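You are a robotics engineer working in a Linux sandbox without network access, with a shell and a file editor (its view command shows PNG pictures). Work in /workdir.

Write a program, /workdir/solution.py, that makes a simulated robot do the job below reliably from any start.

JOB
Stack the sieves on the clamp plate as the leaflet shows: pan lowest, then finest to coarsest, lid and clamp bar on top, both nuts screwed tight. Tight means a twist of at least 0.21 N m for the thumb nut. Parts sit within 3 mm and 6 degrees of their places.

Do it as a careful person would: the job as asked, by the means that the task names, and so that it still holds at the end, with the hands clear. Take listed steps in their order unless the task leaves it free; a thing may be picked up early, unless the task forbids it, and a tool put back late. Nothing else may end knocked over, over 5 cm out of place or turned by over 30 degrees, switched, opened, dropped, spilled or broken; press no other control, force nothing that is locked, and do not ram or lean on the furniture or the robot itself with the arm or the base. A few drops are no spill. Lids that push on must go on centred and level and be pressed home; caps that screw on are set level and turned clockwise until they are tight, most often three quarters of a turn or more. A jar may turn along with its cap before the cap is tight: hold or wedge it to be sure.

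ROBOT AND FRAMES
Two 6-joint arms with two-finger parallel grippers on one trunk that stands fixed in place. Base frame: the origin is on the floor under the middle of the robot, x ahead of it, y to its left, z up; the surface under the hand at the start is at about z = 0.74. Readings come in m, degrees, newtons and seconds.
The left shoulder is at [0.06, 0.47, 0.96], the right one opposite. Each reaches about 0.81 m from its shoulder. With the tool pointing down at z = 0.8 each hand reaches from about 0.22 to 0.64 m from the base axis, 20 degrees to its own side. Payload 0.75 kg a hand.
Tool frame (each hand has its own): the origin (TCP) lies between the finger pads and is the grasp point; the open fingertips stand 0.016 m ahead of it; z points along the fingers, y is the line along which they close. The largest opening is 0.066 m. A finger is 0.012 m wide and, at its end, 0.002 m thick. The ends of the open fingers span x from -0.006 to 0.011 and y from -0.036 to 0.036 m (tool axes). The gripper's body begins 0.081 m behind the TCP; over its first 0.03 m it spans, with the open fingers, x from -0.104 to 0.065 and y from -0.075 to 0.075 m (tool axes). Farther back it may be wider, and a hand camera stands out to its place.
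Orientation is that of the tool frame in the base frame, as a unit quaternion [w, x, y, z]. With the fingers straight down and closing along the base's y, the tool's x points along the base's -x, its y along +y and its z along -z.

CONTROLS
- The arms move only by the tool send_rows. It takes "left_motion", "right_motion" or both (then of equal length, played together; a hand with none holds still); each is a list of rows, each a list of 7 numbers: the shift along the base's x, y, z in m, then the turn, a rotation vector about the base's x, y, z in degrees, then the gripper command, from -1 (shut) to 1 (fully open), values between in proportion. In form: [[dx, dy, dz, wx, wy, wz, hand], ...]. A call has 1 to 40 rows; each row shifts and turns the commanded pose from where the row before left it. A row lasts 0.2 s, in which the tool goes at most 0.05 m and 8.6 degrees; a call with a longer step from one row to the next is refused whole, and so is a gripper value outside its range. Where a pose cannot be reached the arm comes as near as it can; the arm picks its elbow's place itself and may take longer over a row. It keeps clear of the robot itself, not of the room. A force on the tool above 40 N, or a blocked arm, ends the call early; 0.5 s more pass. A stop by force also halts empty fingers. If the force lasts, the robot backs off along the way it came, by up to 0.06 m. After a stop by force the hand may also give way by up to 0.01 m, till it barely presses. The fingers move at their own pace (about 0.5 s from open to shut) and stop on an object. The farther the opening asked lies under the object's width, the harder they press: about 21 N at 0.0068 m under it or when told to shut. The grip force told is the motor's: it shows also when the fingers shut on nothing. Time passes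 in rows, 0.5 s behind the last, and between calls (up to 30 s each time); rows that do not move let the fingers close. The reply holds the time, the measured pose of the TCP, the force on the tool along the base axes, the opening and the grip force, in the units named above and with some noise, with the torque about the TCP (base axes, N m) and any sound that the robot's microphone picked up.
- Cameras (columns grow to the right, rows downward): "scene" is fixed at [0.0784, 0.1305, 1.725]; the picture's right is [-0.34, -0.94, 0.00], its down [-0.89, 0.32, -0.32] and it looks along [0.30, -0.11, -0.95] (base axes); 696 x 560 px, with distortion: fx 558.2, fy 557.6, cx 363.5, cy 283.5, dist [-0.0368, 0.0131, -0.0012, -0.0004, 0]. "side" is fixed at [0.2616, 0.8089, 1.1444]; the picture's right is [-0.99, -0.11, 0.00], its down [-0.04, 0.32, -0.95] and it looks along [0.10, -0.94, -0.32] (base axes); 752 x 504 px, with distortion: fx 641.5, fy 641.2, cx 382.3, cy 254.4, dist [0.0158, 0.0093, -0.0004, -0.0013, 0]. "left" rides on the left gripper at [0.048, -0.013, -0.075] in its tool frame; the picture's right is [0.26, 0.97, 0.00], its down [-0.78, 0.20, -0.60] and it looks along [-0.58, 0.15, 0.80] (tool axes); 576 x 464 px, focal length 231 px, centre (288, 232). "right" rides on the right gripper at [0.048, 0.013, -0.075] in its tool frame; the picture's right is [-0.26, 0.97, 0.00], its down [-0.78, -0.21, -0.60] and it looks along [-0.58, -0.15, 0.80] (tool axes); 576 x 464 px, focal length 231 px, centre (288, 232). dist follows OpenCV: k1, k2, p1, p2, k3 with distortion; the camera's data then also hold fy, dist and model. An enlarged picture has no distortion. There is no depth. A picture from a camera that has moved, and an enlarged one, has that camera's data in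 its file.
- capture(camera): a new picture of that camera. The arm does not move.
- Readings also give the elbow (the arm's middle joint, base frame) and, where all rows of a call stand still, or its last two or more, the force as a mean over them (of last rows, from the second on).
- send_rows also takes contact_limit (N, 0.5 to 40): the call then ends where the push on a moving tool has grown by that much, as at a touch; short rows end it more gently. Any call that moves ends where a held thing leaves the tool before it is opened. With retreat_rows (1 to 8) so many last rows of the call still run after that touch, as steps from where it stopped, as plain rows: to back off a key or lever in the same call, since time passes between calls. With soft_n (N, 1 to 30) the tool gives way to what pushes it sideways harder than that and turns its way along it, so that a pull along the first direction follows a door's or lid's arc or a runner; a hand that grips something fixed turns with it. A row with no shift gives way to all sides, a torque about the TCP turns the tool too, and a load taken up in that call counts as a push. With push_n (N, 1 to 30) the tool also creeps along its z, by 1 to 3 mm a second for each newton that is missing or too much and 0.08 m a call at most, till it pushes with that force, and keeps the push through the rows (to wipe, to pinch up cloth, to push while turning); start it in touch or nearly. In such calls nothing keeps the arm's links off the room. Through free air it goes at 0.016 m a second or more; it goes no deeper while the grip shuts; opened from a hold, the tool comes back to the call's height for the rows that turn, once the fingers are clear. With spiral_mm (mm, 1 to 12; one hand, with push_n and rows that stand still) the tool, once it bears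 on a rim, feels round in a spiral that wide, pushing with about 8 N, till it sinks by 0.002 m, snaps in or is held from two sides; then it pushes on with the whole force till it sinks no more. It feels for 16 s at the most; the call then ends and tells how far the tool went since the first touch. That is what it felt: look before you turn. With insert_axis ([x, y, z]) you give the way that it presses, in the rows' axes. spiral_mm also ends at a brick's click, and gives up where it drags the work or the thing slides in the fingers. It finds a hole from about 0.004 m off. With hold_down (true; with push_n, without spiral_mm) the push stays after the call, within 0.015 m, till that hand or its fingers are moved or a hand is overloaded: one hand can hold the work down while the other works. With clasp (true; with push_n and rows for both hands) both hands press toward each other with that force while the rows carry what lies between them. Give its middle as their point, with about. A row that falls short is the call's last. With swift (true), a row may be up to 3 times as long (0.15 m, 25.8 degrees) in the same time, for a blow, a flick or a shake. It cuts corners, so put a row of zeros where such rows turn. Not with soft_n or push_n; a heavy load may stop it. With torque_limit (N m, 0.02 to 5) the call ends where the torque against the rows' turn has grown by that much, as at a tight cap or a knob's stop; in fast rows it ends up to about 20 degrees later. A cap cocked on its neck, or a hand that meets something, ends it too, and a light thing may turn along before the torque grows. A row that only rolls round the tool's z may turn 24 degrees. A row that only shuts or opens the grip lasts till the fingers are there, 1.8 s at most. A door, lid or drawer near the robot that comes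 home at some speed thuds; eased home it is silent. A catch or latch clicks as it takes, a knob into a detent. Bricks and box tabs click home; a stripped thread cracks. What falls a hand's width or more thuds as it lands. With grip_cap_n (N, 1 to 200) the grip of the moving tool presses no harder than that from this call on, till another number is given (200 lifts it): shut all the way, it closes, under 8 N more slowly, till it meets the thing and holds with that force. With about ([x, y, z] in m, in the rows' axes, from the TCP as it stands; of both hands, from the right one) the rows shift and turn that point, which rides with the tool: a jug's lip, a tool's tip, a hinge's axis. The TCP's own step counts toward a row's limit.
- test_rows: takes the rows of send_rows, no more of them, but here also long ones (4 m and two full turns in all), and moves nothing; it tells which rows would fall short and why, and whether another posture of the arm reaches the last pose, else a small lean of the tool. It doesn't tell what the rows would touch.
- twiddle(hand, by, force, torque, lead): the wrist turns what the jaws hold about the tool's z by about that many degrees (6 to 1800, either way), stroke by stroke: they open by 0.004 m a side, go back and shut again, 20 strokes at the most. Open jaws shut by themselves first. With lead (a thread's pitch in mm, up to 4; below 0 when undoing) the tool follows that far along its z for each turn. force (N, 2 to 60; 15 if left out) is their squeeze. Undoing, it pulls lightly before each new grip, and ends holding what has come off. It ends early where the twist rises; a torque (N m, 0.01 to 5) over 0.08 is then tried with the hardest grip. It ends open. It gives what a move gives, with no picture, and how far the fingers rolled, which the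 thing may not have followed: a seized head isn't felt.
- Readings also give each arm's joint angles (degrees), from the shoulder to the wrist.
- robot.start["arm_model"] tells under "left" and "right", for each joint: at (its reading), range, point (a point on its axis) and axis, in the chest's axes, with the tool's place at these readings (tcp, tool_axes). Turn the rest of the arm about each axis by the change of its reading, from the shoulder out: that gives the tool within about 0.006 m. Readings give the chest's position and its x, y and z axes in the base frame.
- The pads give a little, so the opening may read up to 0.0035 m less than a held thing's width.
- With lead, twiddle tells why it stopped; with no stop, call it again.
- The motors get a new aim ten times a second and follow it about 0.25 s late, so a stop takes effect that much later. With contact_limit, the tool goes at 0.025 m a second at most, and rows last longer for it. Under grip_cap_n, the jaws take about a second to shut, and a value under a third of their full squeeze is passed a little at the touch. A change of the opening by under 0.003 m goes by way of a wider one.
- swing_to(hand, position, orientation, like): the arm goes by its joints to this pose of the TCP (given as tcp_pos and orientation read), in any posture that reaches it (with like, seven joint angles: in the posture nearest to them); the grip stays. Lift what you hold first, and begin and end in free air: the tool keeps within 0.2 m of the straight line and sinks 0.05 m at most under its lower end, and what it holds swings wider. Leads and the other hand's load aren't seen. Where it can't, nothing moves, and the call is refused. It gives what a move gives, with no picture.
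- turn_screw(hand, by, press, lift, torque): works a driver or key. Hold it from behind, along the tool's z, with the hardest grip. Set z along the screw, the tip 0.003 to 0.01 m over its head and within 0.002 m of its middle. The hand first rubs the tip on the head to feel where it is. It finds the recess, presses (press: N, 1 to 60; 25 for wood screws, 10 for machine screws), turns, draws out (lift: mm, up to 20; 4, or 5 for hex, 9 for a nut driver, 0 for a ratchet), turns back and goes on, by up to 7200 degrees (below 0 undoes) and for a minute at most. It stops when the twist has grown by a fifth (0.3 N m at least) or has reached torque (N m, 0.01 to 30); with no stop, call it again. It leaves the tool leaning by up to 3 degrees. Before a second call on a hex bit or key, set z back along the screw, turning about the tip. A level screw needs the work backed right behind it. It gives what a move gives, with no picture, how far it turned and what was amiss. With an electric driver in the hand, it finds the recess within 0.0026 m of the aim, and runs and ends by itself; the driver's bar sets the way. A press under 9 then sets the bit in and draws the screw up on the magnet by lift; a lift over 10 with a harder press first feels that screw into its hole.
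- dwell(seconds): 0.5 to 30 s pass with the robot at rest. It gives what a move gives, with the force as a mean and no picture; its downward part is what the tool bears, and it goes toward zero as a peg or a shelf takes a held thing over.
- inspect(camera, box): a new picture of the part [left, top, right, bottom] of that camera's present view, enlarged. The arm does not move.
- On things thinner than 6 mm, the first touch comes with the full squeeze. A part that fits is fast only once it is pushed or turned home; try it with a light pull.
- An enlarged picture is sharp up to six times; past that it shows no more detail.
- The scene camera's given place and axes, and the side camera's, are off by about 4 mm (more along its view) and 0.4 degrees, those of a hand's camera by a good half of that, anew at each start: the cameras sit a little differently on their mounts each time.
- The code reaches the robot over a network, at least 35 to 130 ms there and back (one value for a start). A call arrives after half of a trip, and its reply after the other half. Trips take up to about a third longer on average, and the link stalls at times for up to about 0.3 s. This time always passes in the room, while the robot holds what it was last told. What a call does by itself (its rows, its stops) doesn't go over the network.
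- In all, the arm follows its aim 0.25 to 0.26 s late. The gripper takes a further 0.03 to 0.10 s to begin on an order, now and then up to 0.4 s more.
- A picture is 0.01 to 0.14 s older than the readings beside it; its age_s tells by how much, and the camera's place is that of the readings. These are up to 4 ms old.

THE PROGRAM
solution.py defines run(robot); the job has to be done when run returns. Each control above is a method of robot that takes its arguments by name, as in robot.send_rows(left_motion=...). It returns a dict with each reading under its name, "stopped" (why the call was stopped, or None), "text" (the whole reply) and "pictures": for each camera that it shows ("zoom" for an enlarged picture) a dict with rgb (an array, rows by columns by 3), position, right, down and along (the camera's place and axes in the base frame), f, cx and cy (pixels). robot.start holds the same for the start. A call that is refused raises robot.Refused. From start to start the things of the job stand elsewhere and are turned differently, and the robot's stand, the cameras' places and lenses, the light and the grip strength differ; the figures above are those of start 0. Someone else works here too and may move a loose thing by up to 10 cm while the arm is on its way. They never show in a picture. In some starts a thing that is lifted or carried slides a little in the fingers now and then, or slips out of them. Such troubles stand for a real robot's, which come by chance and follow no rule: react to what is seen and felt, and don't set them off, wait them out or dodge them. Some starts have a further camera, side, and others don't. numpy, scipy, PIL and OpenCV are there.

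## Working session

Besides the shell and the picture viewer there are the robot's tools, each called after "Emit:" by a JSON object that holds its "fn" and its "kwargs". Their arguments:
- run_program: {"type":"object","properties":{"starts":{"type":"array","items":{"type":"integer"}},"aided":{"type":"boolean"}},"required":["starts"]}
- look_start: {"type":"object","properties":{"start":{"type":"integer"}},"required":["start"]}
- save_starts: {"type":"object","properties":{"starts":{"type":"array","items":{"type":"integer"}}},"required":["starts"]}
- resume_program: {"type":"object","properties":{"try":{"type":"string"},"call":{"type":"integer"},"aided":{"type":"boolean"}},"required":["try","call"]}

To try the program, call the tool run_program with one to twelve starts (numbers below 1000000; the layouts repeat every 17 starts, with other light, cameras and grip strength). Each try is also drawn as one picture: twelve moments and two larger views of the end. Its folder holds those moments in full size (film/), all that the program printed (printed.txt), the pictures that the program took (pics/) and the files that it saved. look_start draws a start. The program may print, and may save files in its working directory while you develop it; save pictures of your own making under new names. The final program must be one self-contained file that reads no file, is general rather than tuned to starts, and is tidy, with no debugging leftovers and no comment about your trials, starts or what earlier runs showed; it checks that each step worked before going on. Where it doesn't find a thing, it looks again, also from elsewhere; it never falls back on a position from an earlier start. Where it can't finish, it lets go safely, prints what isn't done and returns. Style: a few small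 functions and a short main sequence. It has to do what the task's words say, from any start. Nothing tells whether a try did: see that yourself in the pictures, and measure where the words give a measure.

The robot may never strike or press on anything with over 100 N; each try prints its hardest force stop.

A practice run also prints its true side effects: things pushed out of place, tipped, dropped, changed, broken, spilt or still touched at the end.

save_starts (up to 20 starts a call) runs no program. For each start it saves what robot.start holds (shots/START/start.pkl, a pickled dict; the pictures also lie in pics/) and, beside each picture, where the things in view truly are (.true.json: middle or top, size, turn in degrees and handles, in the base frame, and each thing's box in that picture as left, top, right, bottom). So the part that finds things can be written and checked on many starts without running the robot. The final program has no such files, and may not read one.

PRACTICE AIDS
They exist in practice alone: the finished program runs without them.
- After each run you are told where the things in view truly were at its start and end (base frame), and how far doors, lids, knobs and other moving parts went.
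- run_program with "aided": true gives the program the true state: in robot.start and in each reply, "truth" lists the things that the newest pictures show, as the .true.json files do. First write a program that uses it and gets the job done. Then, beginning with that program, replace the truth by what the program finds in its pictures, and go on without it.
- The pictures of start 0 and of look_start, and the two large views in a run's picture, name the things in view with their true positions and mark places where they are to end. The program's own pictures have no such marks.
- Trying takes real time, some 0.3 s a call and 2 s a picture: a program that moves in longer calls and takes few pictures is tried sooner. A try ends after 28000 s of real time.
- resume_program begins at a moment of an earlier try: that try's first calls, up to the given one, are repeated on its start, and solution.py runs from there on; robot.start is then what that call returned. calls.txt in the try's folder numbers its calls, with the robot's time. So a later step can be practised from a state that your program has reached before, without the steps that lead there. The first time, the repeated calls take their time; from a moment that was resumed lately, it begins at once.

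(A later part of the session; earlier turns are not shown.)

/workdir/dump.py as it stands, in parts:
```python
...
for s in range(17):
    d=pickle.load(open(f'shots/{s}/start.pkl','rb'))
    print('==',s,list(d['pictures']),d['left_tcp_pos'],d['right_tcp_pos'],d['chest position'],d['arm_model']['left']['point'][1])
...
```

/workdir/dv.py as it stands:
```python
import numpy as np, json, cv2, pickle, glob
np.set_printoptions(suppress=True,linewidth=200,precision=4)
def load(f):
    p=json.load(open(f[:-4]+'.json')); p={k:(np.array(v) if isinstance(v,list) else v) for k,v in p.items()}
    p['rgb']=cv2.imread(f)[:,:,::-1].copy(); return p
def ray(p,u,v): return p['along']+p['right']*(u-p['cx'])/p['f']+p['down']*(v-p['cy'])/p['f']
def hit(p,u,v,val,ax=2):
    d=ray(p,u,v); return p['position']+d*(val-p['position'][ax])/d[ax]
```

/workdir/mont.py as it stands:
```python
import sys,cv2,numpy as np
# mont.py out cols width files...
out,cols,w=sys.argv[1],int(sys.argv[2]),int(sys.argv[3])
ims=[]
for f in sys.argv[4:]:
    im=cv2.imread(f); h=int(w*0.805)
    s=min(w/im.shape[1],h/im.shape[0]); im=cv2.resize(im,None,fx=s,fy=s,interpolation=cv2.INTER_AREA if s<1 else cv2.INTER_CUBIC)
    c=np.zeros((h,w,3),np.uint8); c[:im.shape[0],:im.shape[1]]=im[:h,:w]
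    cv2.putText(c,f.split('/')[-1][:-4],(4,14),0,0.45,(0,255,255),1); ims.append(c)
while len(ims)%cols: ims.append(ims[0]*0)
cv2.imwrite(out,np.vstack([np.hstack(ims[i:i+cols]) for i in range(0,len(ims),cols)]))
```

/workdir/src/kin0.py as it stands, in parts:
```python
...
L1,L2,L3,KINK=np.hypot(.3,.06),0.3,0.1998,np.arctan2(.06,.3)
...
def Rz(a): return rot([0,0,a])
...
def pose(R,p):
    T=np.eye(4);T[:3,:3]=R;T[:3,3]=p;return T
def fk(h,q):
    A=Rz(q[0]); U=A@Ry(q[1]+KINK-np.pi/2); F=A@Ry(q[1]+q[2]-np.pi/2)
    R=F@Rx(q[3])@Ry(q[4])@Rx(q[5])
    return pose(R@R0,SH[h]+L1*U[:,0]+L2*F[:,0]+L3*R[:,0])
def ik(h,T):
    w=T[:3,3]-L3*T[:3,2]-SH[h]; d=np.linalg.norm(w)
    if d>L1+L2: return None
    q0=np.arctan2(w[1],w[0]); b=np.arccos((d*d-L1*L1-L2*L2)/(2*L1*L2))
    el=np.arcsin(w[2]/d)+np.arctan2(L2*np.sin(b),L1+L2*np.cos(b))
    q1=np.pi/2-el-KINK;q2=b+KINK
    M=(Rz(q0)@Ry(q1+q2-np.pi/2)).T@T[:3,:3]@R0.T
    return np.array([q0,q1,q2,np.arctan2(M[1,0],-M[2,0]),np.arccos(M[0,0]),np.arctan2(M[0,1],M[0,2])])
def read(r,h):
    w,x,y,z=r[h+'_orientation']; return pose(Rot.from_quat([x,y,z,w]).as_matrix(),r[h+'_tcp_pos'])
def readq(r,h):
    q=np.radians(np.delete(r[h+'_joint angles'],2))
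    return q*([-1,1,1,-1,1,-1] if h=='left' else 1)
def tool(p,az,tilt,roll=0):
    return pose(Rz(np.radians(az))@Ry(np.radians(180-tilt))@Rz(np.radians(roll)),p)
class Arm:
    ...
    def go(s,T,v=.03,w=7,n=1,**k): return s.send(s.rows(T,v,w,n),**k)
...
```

```bash
cd /workdir; cat >> dv.py <<'E'
def plot(series,title='',w=300,h=240,dots=False):
    im=np.full((h,w,3),255,np.uint8); X=np.concatenate([s[0] for s in series]);Y=np.concatenate([s[1] for s in series])
    x0,x1,y0,y1=X.min(),X.max()+1e-9,Y.min(),Y.max()+1e-9
    f=lambda x,y:np.c_[10+(np.array(x)-x0)/(x1-x0)*(w-20),h-16-(np.array(y)-y0)/(y1-y0)*(h-34)].round().astype(np.int32)
    cols=[(200,0,0),(0,150,0),(0,0,220),(0,150,200),(200,0,200),(0,0,0)]
    if y0<0<y1: cv2.polylines(im,[f([x0,x1],[0,0])],False,(200,200,200))
    for i,(x,y) in enumerate(series):
        if not dots: cv2.polylines(im,[f(x,y)],False,cols[i%6],1,cv2.LINE_AA)
        for p in f(x,y): cv2.circle(im,tuple(map(int,p)),1,cols[i%6],-1)
    cv2.putText(im,f'{title} y[{y0:.2f},{y1:.2f}]',(4,12),0,.42,(0,0,0),1); cv2.putText(im,f'x[{x0:.2f},{x1:.2f}]',(4,h-3),0,.42,(0,0,0),1)
    return im
def grid(ims,cols):
    ims=list(ims)
    while len(ims)%cols: ims.append(ims[0]*0)
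    return np.vstack([np.hstack(ims[i:i+cols]) for i in range(0,len(ims),cols)])
E
cat > a1.py <<'E'
from dv import *
import sys; sys.path.insert(0,'src')
from kin0 import *
def jac(h,q):
    T=fk(h,q);J=np.zeros((6,6))
    for i in range(6):
        d=q.copy();d[i]+=1e-6;U=fk(h,d);J[:3,i]=(U[:3,3]-T[:3,3])/1e-6;J[3:,i]=Rot.from_matrix(U[:3,:3]@T[:3,:3].T).as_rotvec()/1e-6
    return J
ims=[]
for s in (0,1):
    st,out=pickle.load(open(f'runs/004_start{s}/out.pkl','rb'))
    print(st['right_orientation'],st['right_contact_force'])
    D=[]
    for log in out:
        qc=np.degrees([ik('right',c) for c,r in log]); q=np.degrees([readq(r,'right') for c,r in log]); q2=np.degrees([ik('right',read(r,'right')) for c,r in log])
        tau=np.array([jac('right',readq(r,'right')).T@np.r_[r['right_contact_force'],r['right_moment']] for c,r in log])
        print(q[0],'ik-read',(q2-q).mean(0),(q2-q).std(0)); D.append((qc,q,tau))
        for j in range(6):
            k=np.polyfit(np.radians(qc-q)[:,j],tau[:,j],1);print('   kp %.1f zero at %.2f res %.3f'%(-k[0],-np.degrees(k[1]/k[0]),np.std(tau[:,j]-np.polyval(k,np.radians(qc-q)[:,j]))),end='')
        print()
    for j in range(6): ims.append(plot([(qc[:,j]-qc[:,j].mean(),(qc-q)[:,j]) for qc,q,t in D],f's{s} j{j} lag vs cmd'))
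    for j in range(6): ims.append(plot([(np.arange(50),(qc-q)[:50,j]) for qc,q,t in D],f's{s} j{j} lag'))
cv2.imwrite('v/a.png',grid(ims,6))
E
python3 a1.py
```

```text
[-0.006, -0.002, 1.0, -0.004] [-0.1, 0.0, 0.1]
[40.  17.2 97.5  6.  44.3 -0.8] ik-read [-0.0023 -0.1074  0.1304  0.0012 -0.0657  0.0345] [0.0352 0.0362 0.0627 0.0785 0.0721 0.0974]
   kp 35.6 zero at 0.27 res 0.267   kp 141.7 zero at -0.03 res 0.572   kp 157.3 zero at -0.49 res 0.939   kp 11.0 zero at -0.91 res 0.087   kp 16.9 zero at -0.37 res 0.465   kp 0.7 zero at 0.60 res 0.076
[ 25.5  -2.2 128.2  -3.4  51.9  10.9] ik-read [-0.0041 -0.0934  0.1006 -0.0151 -0.0424  0.06  ] [0.0484 0.0397 0.0416 0.0531 0.064  0.0659]
   kp 16.0 zero at 0.27 res 0.159   kp 87.0 zero at 0.66 res 0.627   kp 193.2 zero at -0.20 res 1.286   kp 26.4 zero at -0.45 res 0.137   kp -50.5 zero at -0.28 res 0.915   kp -2.1 zero at 0.56 res 0.058
[47.1 40.5 42.8  4.1 82.8  3.9] ik-read [ 0.0047 -0.1495  0.2189 -0.0088 -0.1151  0.0487] [0.0343 0.0756 0.1471 0.0521 0.11   0.0601]
   kp 20.0 zero at 0.08 res 0.277   kp 96.1 zero at -0.73 res 1.207   kp -28.0 zero at 0.48 res 1.837   kp 17.5 zero at -0.58 res 0.112   kp 131.7 zero at -0.13 res 1.394   kp 2.5 zero at 0.12 res 0.028
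[-0.005, -0.003, 1.0, -0.006] [0.5, 0.6, 0.8]
[40.  17.4 97.3  6.3 44.8 -0.8] ik-read [-0.002  -0.1086  0.1249  0.0053 -0.067   0.0416] [0.0426 0.0414 0.0519 0.0829 0.0727 0.1039]
   kp 42.4 zero at 0.38 res 0.251   kp 134.9 zero at -0.07 res 0.681   kp 118.8 zero at -0.18 res 1.199   kp 11.1 zero at -1.48 res 0.088   kp 4.2 zero at -2.39 res 0.485   kp 1.8 zero at 0.96 res 0.074
[ 25.4  -1.4 127.2  -2.7  52.4  10.2] ik-read [-0.0032 -0.0894  0.1053  0.0039 -0.0652  0.0506] [0.051  0.0467 0.0549 0.0579 0.0624 0.0817]
   kp 14.1 zero at 0.48 res 0.151   kp 75.4 zero at 0.75 res 0.829   kp 219.9 zero at -0.08 res 0.975   kp 23.6 zero at -1.05 res 0.116   kp -75.9 zero at -0.67 res 0.989   kp -2.2 zero at 1.19 res 0.051
[46.8 39.9 43.6  4.6 82.6  3.6] ik-read [ 0.001  -0.1331  0.1852 -0.006  -0.0971  0.0485] [0.0332 0.0712 0.13   0.0548 0.1009 0.0534]
   kp 13.9 zero at 0.22 res 0.330   kp 86.4 zero at -0.77 res 1.573   kp -16.4 zero at 0.07 res 2.476   kp 15.3 zero at -0.98 res 0.138   kp 86.6 zero at -0.71 res 1.869   kp 3.3 zero at 0.34 res 0.027
```

View /workdir/v/a.png

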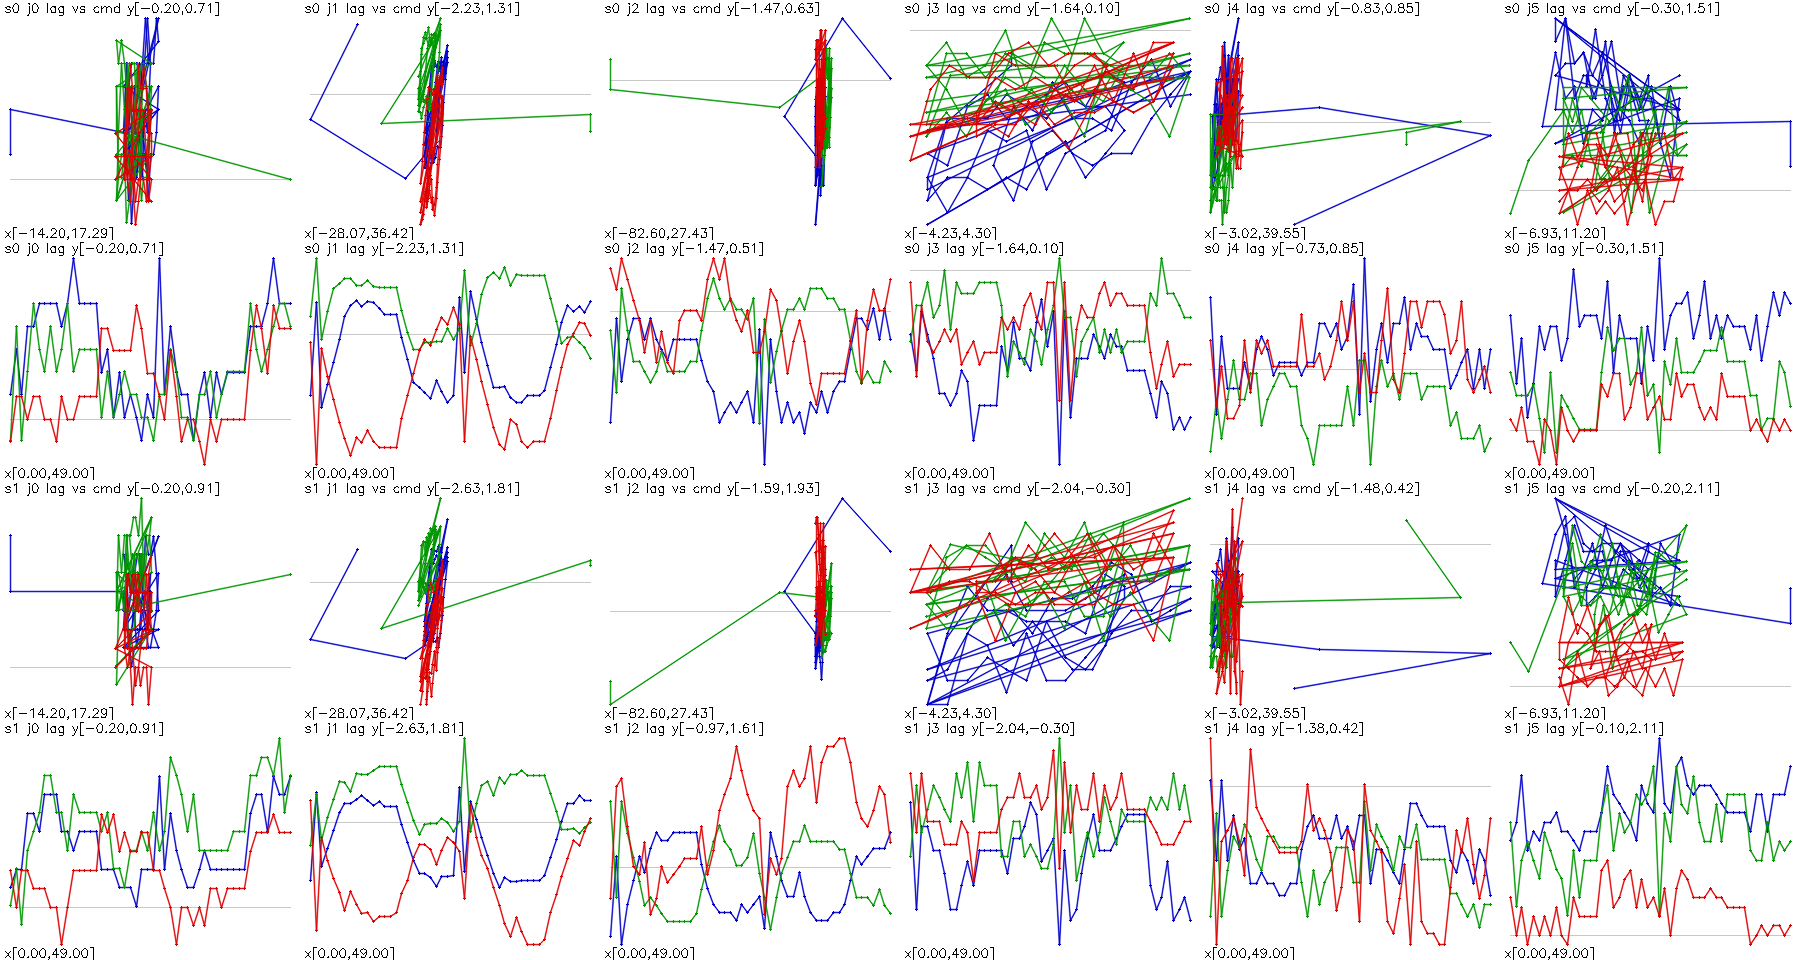

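```bash
cd /workdir; cat > a2.py <<'E'
from dv import *
import sys; sys.path.insert(0,'src')
from kin0 import *
import kin0
from scipy.optimize import least_squares
st,out=pickle.load(open(f'runs/004_start0/out.pkl','rb'))
rs=[r for log in out for c,r in log]
def res(x):
    kin0.L1,kin0.L2,kin0.KINK=x[:3]; o=[]
    for r in rs:
        T=fk('right',readq(r,'right'));U=read(r,'right')
        o+=list((T[:3,3]+T[:3,:3]@x[3:6]-U[:3,3])*1e3)
    return np.array(o)
s=least_squares(res,[L1,L2,KINK,0,0,0],x_scale=1e-3);print(s.x*1e3,np.std(s.fun),L1,KINK)
print(np.degrees(np.mean([Rot.from_matrix(fk('right',readq(r,'right'))[:3,:3].T@read(r,'right')[:3,:3]).as_rotvec() for r in rs],0)))
np.set_printoptions(precision=2)
for c,r in out[0][:27]:
    T=read(r,'right'); A=Rz(readq(r,'right')[0]).T
    print(A@(c[:3,3]-out[0][0][0][:3,3])*1e3,A@(T[:3,3]-c[:3,3])*1e3,np.degrees(Rot.from_matrix(T[:3,:3]@c[:3,:3].T).as_rotvec()),A@r['right_contact_force'],r['time_s'])
E
python3 a2.py
```

```text
[305.8366 299.8932 195.9767  -0.152   -0.023   -0.0163] 0.25993179508003844 0.3059411708155671 0.19739555984988075
[ 0.0068 -0.0418  0.0452]
[0. 0. 0.] [ -4.75   0.05 -14.26] [-0.8   1.26  0.47] [ 1.11  0.24 -6.3 ] 9.0
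[-14.98  15.28 -63.38] [-1.29 -0.67  4.22] [ 0.57  0.26 -0.34] [ 0.64 -0.2   3.8 ] 10.3
[0. 0. 0.] [ -3.98   0.18 -14.06] [-0.95  1.33  0.46] [ 0.98  1.01 -6.7 ] 11.4
[-0.94  1.05 -4.94] [-2.87 -2.06 -9.12] [-0.41  1.22 -0.48] [ 3.19 -0.72 -2.8 ] 12.2
[-1.91  2.12 -9.85] [-1.48 -1.37 -4.01] [-0.07  0.79 -0.36] [ 3.82 -1.53 -1.3 ] 12.9
[ -2.92   3.2  -14.73] [-1.   -1.98 -0.83] [ 0.34  0.51 -0.21] [ 3.54 -0.79  1.  ] 13.7
[ -3.95   4.29 -19.58] [-1.3  -2.16  1.62] [ 0.67  0.23 -0.33] [ 3.24 -0.68  3.8 ] 14.4
[ -5.02   5.4  -24.4 ] [-0.54 -1.63  4.23] [ 0.85  0.23 -0.19] [ 1.68 -0.67  4.7 ] 15.2
[ -6.12   6.52 -29.19] [-1.24 -1.92  3.52] [ 0.76 -0.   -0.12] [-2.04 -0.2   2.2 ] 15.9
[ -7.23   7.67 -33.94] [-1.06 -1.09  2.38] [ 0.69  0.04 -0.17] [-2.76 -1.29  1.  ] 16.8
[ -8.4    8.81 -38.67] [-1.64 -2.08  2.61] [ 0.68  0.22 -0.21] [ 1.34 -1.2   2.6 ] 17.5
[ -9.62   9.95 -43.37] [-1.43 -2.68  3.11] [ 0.8   0.3  -0.05] [ 1.42 -0.07  4.9 ] 18.5
[-10.8   11.17 -48.04] [-0.98 -1.57  2.78] [ 0.68  0.18 -0.27] [-2.32 -0.31  2.2 ] 19.2
[-10.8   11.17 -48.04] [-1.12 -1.72  2.18] [ 0.62  0.28 -0.16] [-2.92  0.51  1.9 ] 19.9
[-10.8   11.17 -48.04] [-1.26 -1.73  1.98] [ 0.62  0.28 -0.16] [-2.9  -0.05  1.7 ] 20.7
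[-10.8   11.17 -48.04] [-1.26 -1.73  1.88] [ 0.62  0.28 -0.16] [-2.46 -0.46  1.6 ] 21.5
[ -9.53  10.03 -43.37] [-3.53 -0.21 -3.09] [-0.12  0.52  0.28] [-8.04  1.01 -1.6 ] 22.2
[ -8.37   8.84 -38.67] [-4.15 -0.07 -6.79] [-0.39  0.98  0.44] [ 1.19  0.27 -2.  ] 23.1
[ -7.18   7.72 -33.94] [ -5.57   1.39 -11.12] [-0.79  1.28  0.29] [-1.75 -0.44 -5.5 ] 23.8
[ -6.08   6.55 -29.19] [ -6.13   0.43 -13.38] [-0.75  1.35  0.36] [ 2.82  0.16 -5.6 ] 24.7
[ -4.97   5.44 -24.4 ] [ -5.46   1.13 -13.67] [-0.73  1.44  0.38] [ 3.21  0.76 -5.5 ] 25.4
[ -3.92   4.32 -19.58] [ -5.26   0.78 -13.58] [-0.68  1.51  0.32] [ 2.22 -0.35 -6.6 ] 26.2
[ -2.89   3.22 -14.73] [ -5.26   0.92 -11.83] [-0.78  1.16  0.51] [ 4.68  0.97 -3.7 ] 27.0
[-1.89  2.14 -9.85] [ -5.51   1.33 -13.21] [-0.99  1.25  0.4 ] [ 3.24  0.24 -5.5 ] 27.9
[-0.93  1.06 -4.94] [ -4.38   0.67 -14.32] [-0.85  1.35  0.33] [ 1.83 -0.63 -6.9 ] 28.6
[0. 0. 0.] [ -4.77   0.34 -14.36] [-0.86  1.13  0.33] [ 2.7  -0.05 -6.6 ] 29.4
[-15.09  15.18 -63.38] [-1.32 -2.02  4.72] [ 0.83  0.52 -0.28] [ 1.71 -0.38  4.3 ] 30.5
```

```bash
cd /workdir; sed -i 's/^L1,L2,L3,KINK=.*/L1,L2,L3,KINK=0.30585,0.3,0.19974,0.19595/' src/kin0.py; cat src/kin0.py > solution.py; cat >> solution.py <<'E'
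def run(robot):
    L,R=Arm(robot,'left'),Arm(robot,'right')
    out=[]
    L.go(tool([.25,.5,1.05],0,0)); R.go(tool([.25,-.55,1.05],0,0))
    out.append(('scene',None,robot.capture(camera='scene')['pictures']['scene']))
    for A,sg in ((R,1),(L,-1)):
        A.go(tool([.36,-.045-sg*.12,1.03],sg*45,20))
        dx=0 if sg>0 else 15
        for p,az,t,g in (([.36,-.12,.95],45,0,1),([.36,-.12,.88],45,35,1),([.40,-.02,.86],30,35,-.5),([.46,.02,.86],35,35,-1),([.46,.02,.82],35,35,-1),([.46,.02,.96],35,35,-1),([.487,0,1.0],35,35,-.4),([.487,0,1.0],90,45,.1),([.487,-.054,.99],45,25,0),([.487,-.054,.99],0,25,0),([.42,-.1,1.03],80,10,0),([.33,-.25,.95],20,0,1)):
            A.g=g; T=tool([p[0],-.045+sg*p[1],p[2]],sg*az,t+dx)
            if ik(A.h,T) is None: print('skip',p); continue
            A.go(T,n=3); A.go(T)
            out.append((A.h,A.r,robot.capture(camera=A.h)['pictures'][A.h]))
        A.go(tool([.25,-sg*.5,1.05],0,0))
    pickle.dump(out,open('out.pkl','wb'))
E
```

```text
(no output)
```

Emit:
{"fn": "run_program", "kwargs": {"starts": [0,1], "aided": true}}

```text
start 0: the program ran to its end; ended at 80 s after 79 calls; force stops 0; side effects: none; picture: runs/005_start0/film.png
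truly, at the start (base frame, m): sieve pan middle [0.299, 0.137, 0.764], turned 143.0 degrees; finest sieve middle [0.464, -0.305, 0.766], turned 178.0 degrees; fine sieve middle [0.372, -0.185, 0.766], turned -90.0 degrees; medium sieve middle [0.389, 0.273, 0.765], turned -144.0 degrees; coarse sieve middle [0.558, -0.238, 0.766], turned -85.0 degrees; coarsest sieve middle [0.489, 0.137, 0.766], turned -165.0 degrees; sieve lid middle [0.525, 0.257, 0.764], turned -17.0 degrees; clamp bar middle [0.362, -0.045, 0.763], turned -90.0 degrees; thumb nut middle [0.28, -0.287, 0.748], turned -66.0 degrees; thumb nut middle [0.269, -0.231, 0.748], turned 54.0 degrees; sieve clamp plate middle [0.487, -0.045, 0.851], turned -90.0 degrees; sieve kit board middle [0.457, -0.045, 0.749], turned -90.0 degrees
truly, at the end (base frame, m): sieve pan middle [0.299, 0.137, 0.764], turned 143.0 degrees; finest sieve middle [0.464, -0.305, 0.766], turned 178.0 degrees; fine sieve middle [0.372, -0.185, 0.766], turned -90.0 degrees; medium sieve middle [0.389, 0.273, 0.765], turned -144.0 degrees; coarse sieve middle [0.558, -0.238, 0.766], turned -85.0 degrees; coarsest sieve middle [0.489, 0.137, 0.766], turned -165.0 degrees; sieve lid middle [0.525, 0.257, 0.764], turned -17.0 degrees; clamp bar middle [0.362, -0.045, 0.763], turned -90.0 degrees; thumb nut middle [0.28, -0.287, 0.748], turned -66.0 degrees; thumb nut middle [0.269, -0.231, 0.748], turned 54.0 degrees

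start 1: the program ran to its end; ended at 86 s after 79 calls; force stops 0; side effects: none; picture: runs/005_start1/film.png
truly, at the start (base frame, m): sieve pan middle [0.413, 0.101, 0.766], turned -26.0 degrees; finest sieve middle [0.553, -0.327, 0.766], turned -142.0 degrees; fine sieve middle [0.391, -0.194, 0.766], turned 78.0 degrees; medium sieve middle [0.294, 0.087, 0.763], turned 73.0 degrees; coarse sieve middle [0.519, -0.209, 0.766], turned 57.0 degrees; coarsest sieve middle [0.542, 0.091, 0.766], turned 17.0 degrees; sieve lid middle [0.507, 0.247, 0.764], turned 17.0 degrees; clamp bar middle [0.362, -0.045, 0.763], turned -90.0 degrees; thumb nut middle [0.3, -0.22, 0.75], turned 153.0 degrees; thumb nut middle [0.406, -0.38, 0.748], turned 46.0 degrees; sieve clamp plate middle [0.487, -0.045, 0.851], turned -90.0 degrees; sieve kit board middle [0.457, -0.045, 0.749], turned -90.0 degrees; sieve leaflet middle [0.745, 0.034, 0.873], turned -82.0 degrees
truly, at the end (base frame, m): sieve pan middle [0.413, 0.101, 0.766], turned -26.0 degrees; finest sieve middle [0.553, -0.327, 0.766], turned -142.0 degrees; fine sieve middle [0.391, -0.194, 0.766], turned 78.0 degrees; medium sieve middle [0.294, 0.087, 0.763], turned 73.0 degrees; coarse sieve middle [0.519, -0.209, 0.766], turned 57.0 degrees; coarsest sieve middle [0.542, 0.091, 0.766], turned 17.0 degrees; sieve lid middle [0.507, 0.247, 0.764], turned 17.0 degrees; clamp bar middle [0.362, -0.045, 0.763], turned -90.0 degrees; thumb nut middle [0.3, -0.22, 0.75], turned 153.0 degrees; thumb nut middle [0.406, -0.38, 0.748], turned 46.0 degrees
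```

```bash
cd /workdir; python3 mont.py v/a.png 4 480 $(ls runs/005_start1/pics/*right.png | tail -12)
```

```text
(no output)
```

View /workdir/v/a.png

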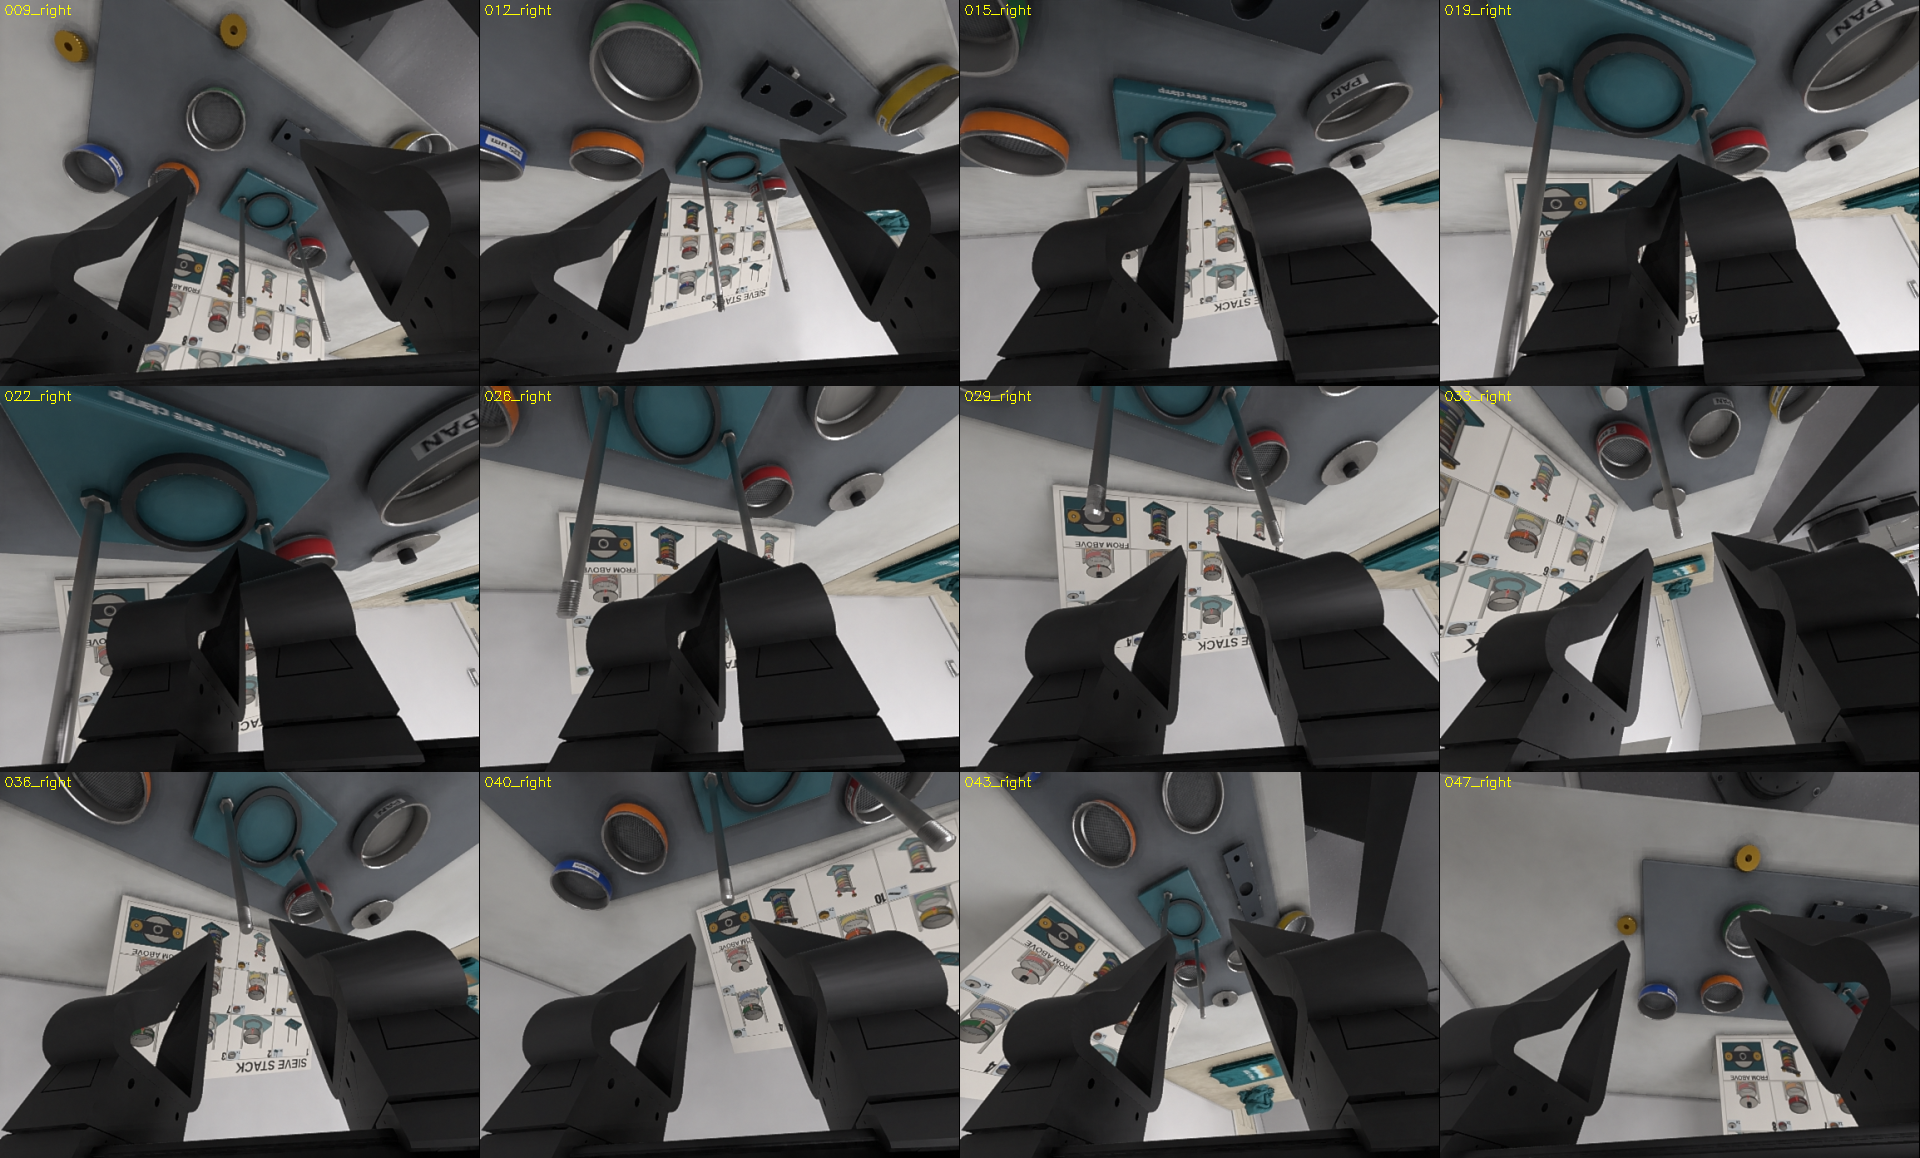

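```bash
cd /workdir; python3 - <<'E'
from dv import *
ims=[]
for h in ('right','left'):
    A=np.array([pickle.load(open(f'shots/{s}/start.pkl','rb'))['pictures'][h]['rgb'] for s in range(17)]).astype(float)
    ims.append(np.median(A,0))
o=pickle.load(open('runs/005_start1/out.pkl','rb'))
ims.append(o[12][2]['rgb']); ims.append(o[8][2]['rgb']); print(o[12][1]['right_width'],o[8][1]['right_width'],[(x[1]['right_width']) for x in o[1:13]])
out=[]
for im in ims:
    im=cv2.resize((255*(im/255)**.55).astype(np.uint8)[140:,:,::-1],None,fx=1.5,fy=1.5,interpolation=cv2.INTER_CUBIC)
    for x in range(0,576,50): cv2.putText(im,str(x),(int(x*1.5),10),0,.35,(0,0,255)); 
    for y in range(150,464,50):
        cv2.putText(im,str(y),(0,int((y-140)*1.5)),0,.35,(0,0,255))
        for x in range(0,576,50): cv2.circle(im,(int(x*1.5),int((y-140)*1.5)),1,(0,0,255),-1)
    out.append(im)
cv2.imwrite('v/a.png',grid(out,2))
import sys; sys.path.insert(0,'src')
from kin0 import *
for h in ('right','left'):
    M=[]
    for s in range(17):
        d=pickle.load(open(f'shots/{s}/start.pkl','rb'));p=d['pictures'][h]
        M.append(np.linalg.inv(read(d,h))@pose(np.c_[p['right'],p['down'],p['along']],p['position']))
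    print(np.mean(M,0),np.std(M,0).max())
E
```

```text
0.0661 0.0358 [0.0658, 0.0658, 0.0163, 0.0, 0.0, 0.0, 0.0202, 0.0358, 0.0331, 0.0331, 0.0331, 0.0661]
[[-0.2567 -0.7756 -0.5767  0.0477]
 [ 0.9665 -0.2058 -0.1535  0.0127]
 [ 0.0004 -0.5967  0.8024 -0.0736]
 [ 0.      0.      0.      1.    ]] 0.0011688180496052837
[[ 0.2563 -0.7757 -0.5767  0.0476]
 [ 0.9666  0.2055  0.1531 -0.0127]
 [-0.0002 -0.5967  0.8025 -0.0741]
 [ 0.      0.      0.      1.    ]] 0.0011825622183638184
```

View /workdir/v/a.png

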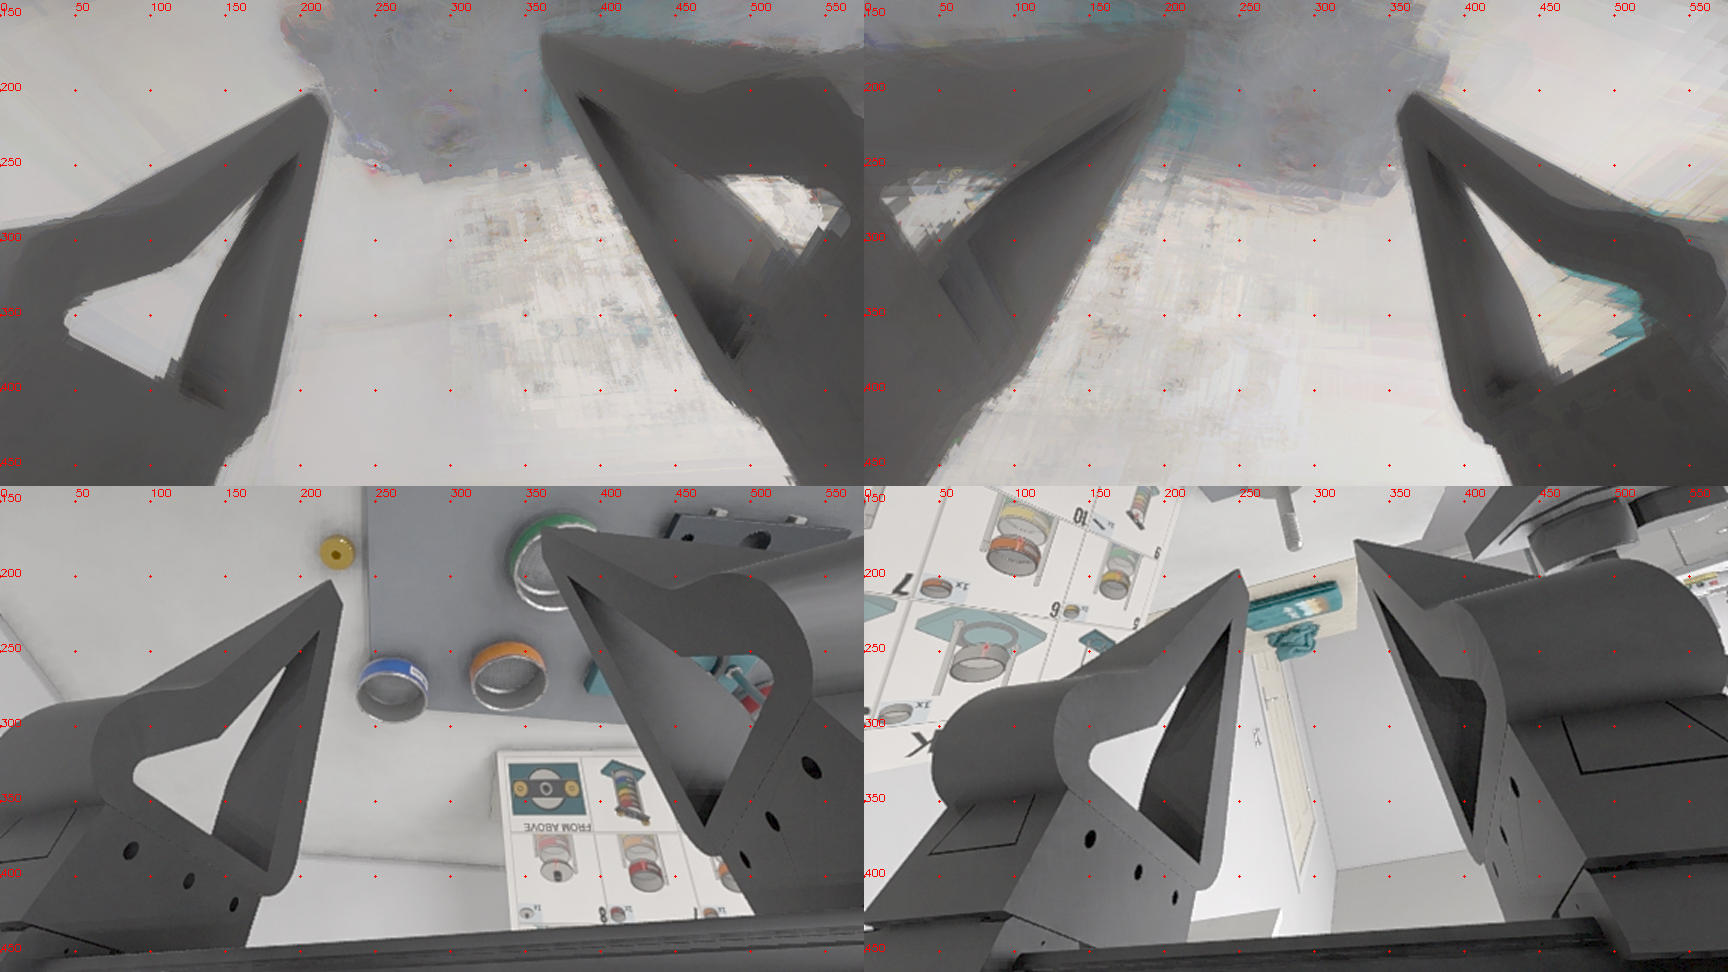

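```bash
cd /workdir; python3 - <<'E'
from dv import *
import sys; sys.path.insert(0,'src')
from kin0 import *
o=pickle.load(open('runs/005_start1/out.pkl','rb'))
h,d,p=o[12]
M=np.linalg.inv(read(d,h))@pose(np.c_[p['right'],p['down'],p['along']],p['position']);print(M)
print([ (np.linalg.inv(read(d,h))@np.r_[p['position'],1])[:3]*1e3 for h,d,p in o[1:5]])
from scipy.optimize import least_squares
obs={'tf':[(220.5,202.5),(361,171),(250,195.5),(328,176)],'tb':[(228,219),(362,188),(256,212),(330,193)],'bb':[(192.5,400),(462,380),(236,398),(402,386)],'kink':[(163,259),(444,208),None,None],'ob':[(103,276),(545,182),(150,266),(450,200)],'h1':[(87,383),(541,328),(151,375),(434,341)],'h3':[(156,419),(496,390),(207,414),None]}
ws=[.0661,.0661,.0358,.0358]
def res(x):
    r=[]
    for i,(k,v) in enumerate(obs.items()):
        for j,uv in enumerate(v):
            if uv is None: continue
            X=x[1+3*i:4+3*i].copy(); X[1]=(X[1]+ws[j]/2)*(1 if j%2 else -1)-x[0]
            c=M[:3,:3].T@(X-M[:3,3]); r+=list(c[:2]/c[2]*230.7+[288,232]-uv)
    return r
s=least_squares(res,np.zeros(22),x_scale=1e-3);print(s.x[0],s.x[1:].reshape(-1,3),np.std(s.fun))
E
```

```text
[[-0.2536 -0.7768 -0.5765  0.0476]
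 [ 0.9673 -0.2041 -0.1505  0.013 ]
 [-0.0007 -0.5957  0.8031 -0.0732]
 [ 0.      0.      0.      1.    ]]
[array([ 46.8279,  12.7822, -73.1789]), array([ 47.7925,  12.8605, -73.4333]), array([ 47.9055,  13.1776, -73.3708]), array([ 47.6968,  13.1236, -73.0542])]
-0.0016194233454027958 [[ 0.0035 -0.0001  0.0225]
 [-0.0045 -0.0005  0.021 ]
 [-0.0264  0.0052 -0.048 ]
 [ 0.0007  0.0158 -0.0108]
 [ 0.0106  0.0268 -0.0234]
 [ 0.0088  0.0061 -0.0548]
 [-0.0119  0.0047 -0.0553]] 3.6819754959644935
```

```bash
cd /workdir; python3 - <<'E'
from dv import *
import sys; sys.path.insert(0,'src')
from kin0 import *
o=pickle.load(open('runs/005_start1/out.pkl','rb'))
h,d,p=o[12]
print({k:v for k,v in p.items() if k!='rgb'})
M=np.linalg.inv(read(d,h))@pose(np.c_[p['right'],p['down'],p['along']],p['position'])
from scipy.optimize import least_squares
obs={'tf':[(220.5,202.5),(361,171),(250,195.5),(328,176)],'tb':[(228,219),(362,188),(256,212),(330,193)],'bb':[(192.5,400),(462,380),(236,398),(402,386)],'ob':[(103,276),(545,182),(150,266),(450,200)],'h1':[(87,383),(541,328),(151,375),(434,341)],'h3':[(156,419),(496,390),(207,414),None]}
ws=[.0661,.0661,.0358,.0358]
for k,v in obs.items():
  for js in ([0,2],[1,3],[0,1,2,3]):
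    def res(x):
        r=[]
        for j in js:
            if v[j] is None: continue
            X=x[:3].copy(); X[1]=(X[1]+ws[j]/2)*(1 if j%2 else -1)-x[3]
            c=M[:3,:3].T@(X-M[:3,3]); r+=list(c[:2]/c[2]*230.7+[288,232]-v[j])
        return r+[x[3]*10]
    s=least_squares(res,np.zeros(4),x_scale=1e-3);print(k,js,s.x*1e3,s.fun.round(1))
E
```

```text
{'position': array([ 0.2803, -0.2987,  1.0243]), 'right': array([-0.0931,  0.9956,  0.0074]), 'down': array([0.8098, 0.0714, 0.5823]), 'along': array([ 0.5793,  0.0602, -0.8129]), 'f': 230.7, 'cx': 288.0, 'cy': 232.0, 'age_s': 0.025}
tf [0, 2] [ 2.5394 -0.4756 25.1094 -0.    ] [ 0.   0.1 -0.  -0.1 -0. ]
tf [1, 3] [-0.3405  2.4122 30.3814 -0.    ] [-0.3 -1.4  0.3  1.4 -0. ]
tf [0, 1, 2, 3] [ 0.9397  1.3758 28.0692 -0.674 ] [ 0.6  0.4 -0.1 -1.9 -0.3  0.5 -0.2  1.1 -0. ]
tb [0, 2] [-7.1676 -0.0793 25.3248 -0.    ] [-0.1 -0.3  0.1  0.3 -0. ]
tb [1, 3] [-8.2371  1.8534 28.3518 -0.0001] [-0.3 -1.1  0.3  1.1 -0. ]
tb [0, 1, 2, 3] [-7.7838  1.1005 27.0164 -0.5851] [ 0.  -0.9  0.  -0.6 -0.3 -0.2  0.2  1.7 -0. ]
bb [0, 2] [-30.9594   6.7928 -45.5567   0.    ] [ 0.1  1.3 -0.1 -1.2  0. ]
bb [1, 3] [-29.2202   7.1099 -47.6843  -0.    ] [ 0.  0. -0. -0. -0.]
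bb [0, 1, 2, 3] [-29.732    6.6123 -46.8669  -0.87  ] [-0.1  4.5 -0.7 -2.8  0.8  2.   0.2 -2.8 -0. ]
ob [0, 2] [ 13.6649  16.8757 -28.1975   0.    ] [-0.  -0.1  0.   0.1  0. ]
ob [1, 3] [ 20.3521  18.4185 -36.1802  -0.    ] [-0.2 -0.9  0.2  0.9 -0. ]
ob [0, 1, 2, 3] [ 18.7471  14.6121 -34.3573  -5.4751] [-4.3 -0.7 -2.2  0.7  3.4 -2.1  2.9  1.5 -0.1]
h1 [0, 2] [  6.1693   8.0171 -53.3521   0.    ] [ 0.  0. -0. -0.  0.]
h1 [1, 3] [  6.7257   8.5811 -53.9216  -0.    ] [-0.  -0.2  0.   0.2 -0. ]
h1 [0, 1, 2, 3] [  6.6032   8.0452 -53.7492  -0.6628] [-0.4  1.  -0.4 -0.9  0.6  0.9  0.2 -0.6 -0. ]
h3 [0, 2] [-18.8324   8.4388 -53.0854   0.    ] [-0.  -0.1  0.   0.1  0. ]
h3 [1, 3] [-36.8407  16.6656 -48.2779   0.    ] [ 0. -0.  0.]
h3 [0, 1, 2, 3] [-19.0416   8.7744 -53.241   -0.3055] [ 0.1  0.8 -0.1 -1.6  0.1  1.1 -0. ]
```

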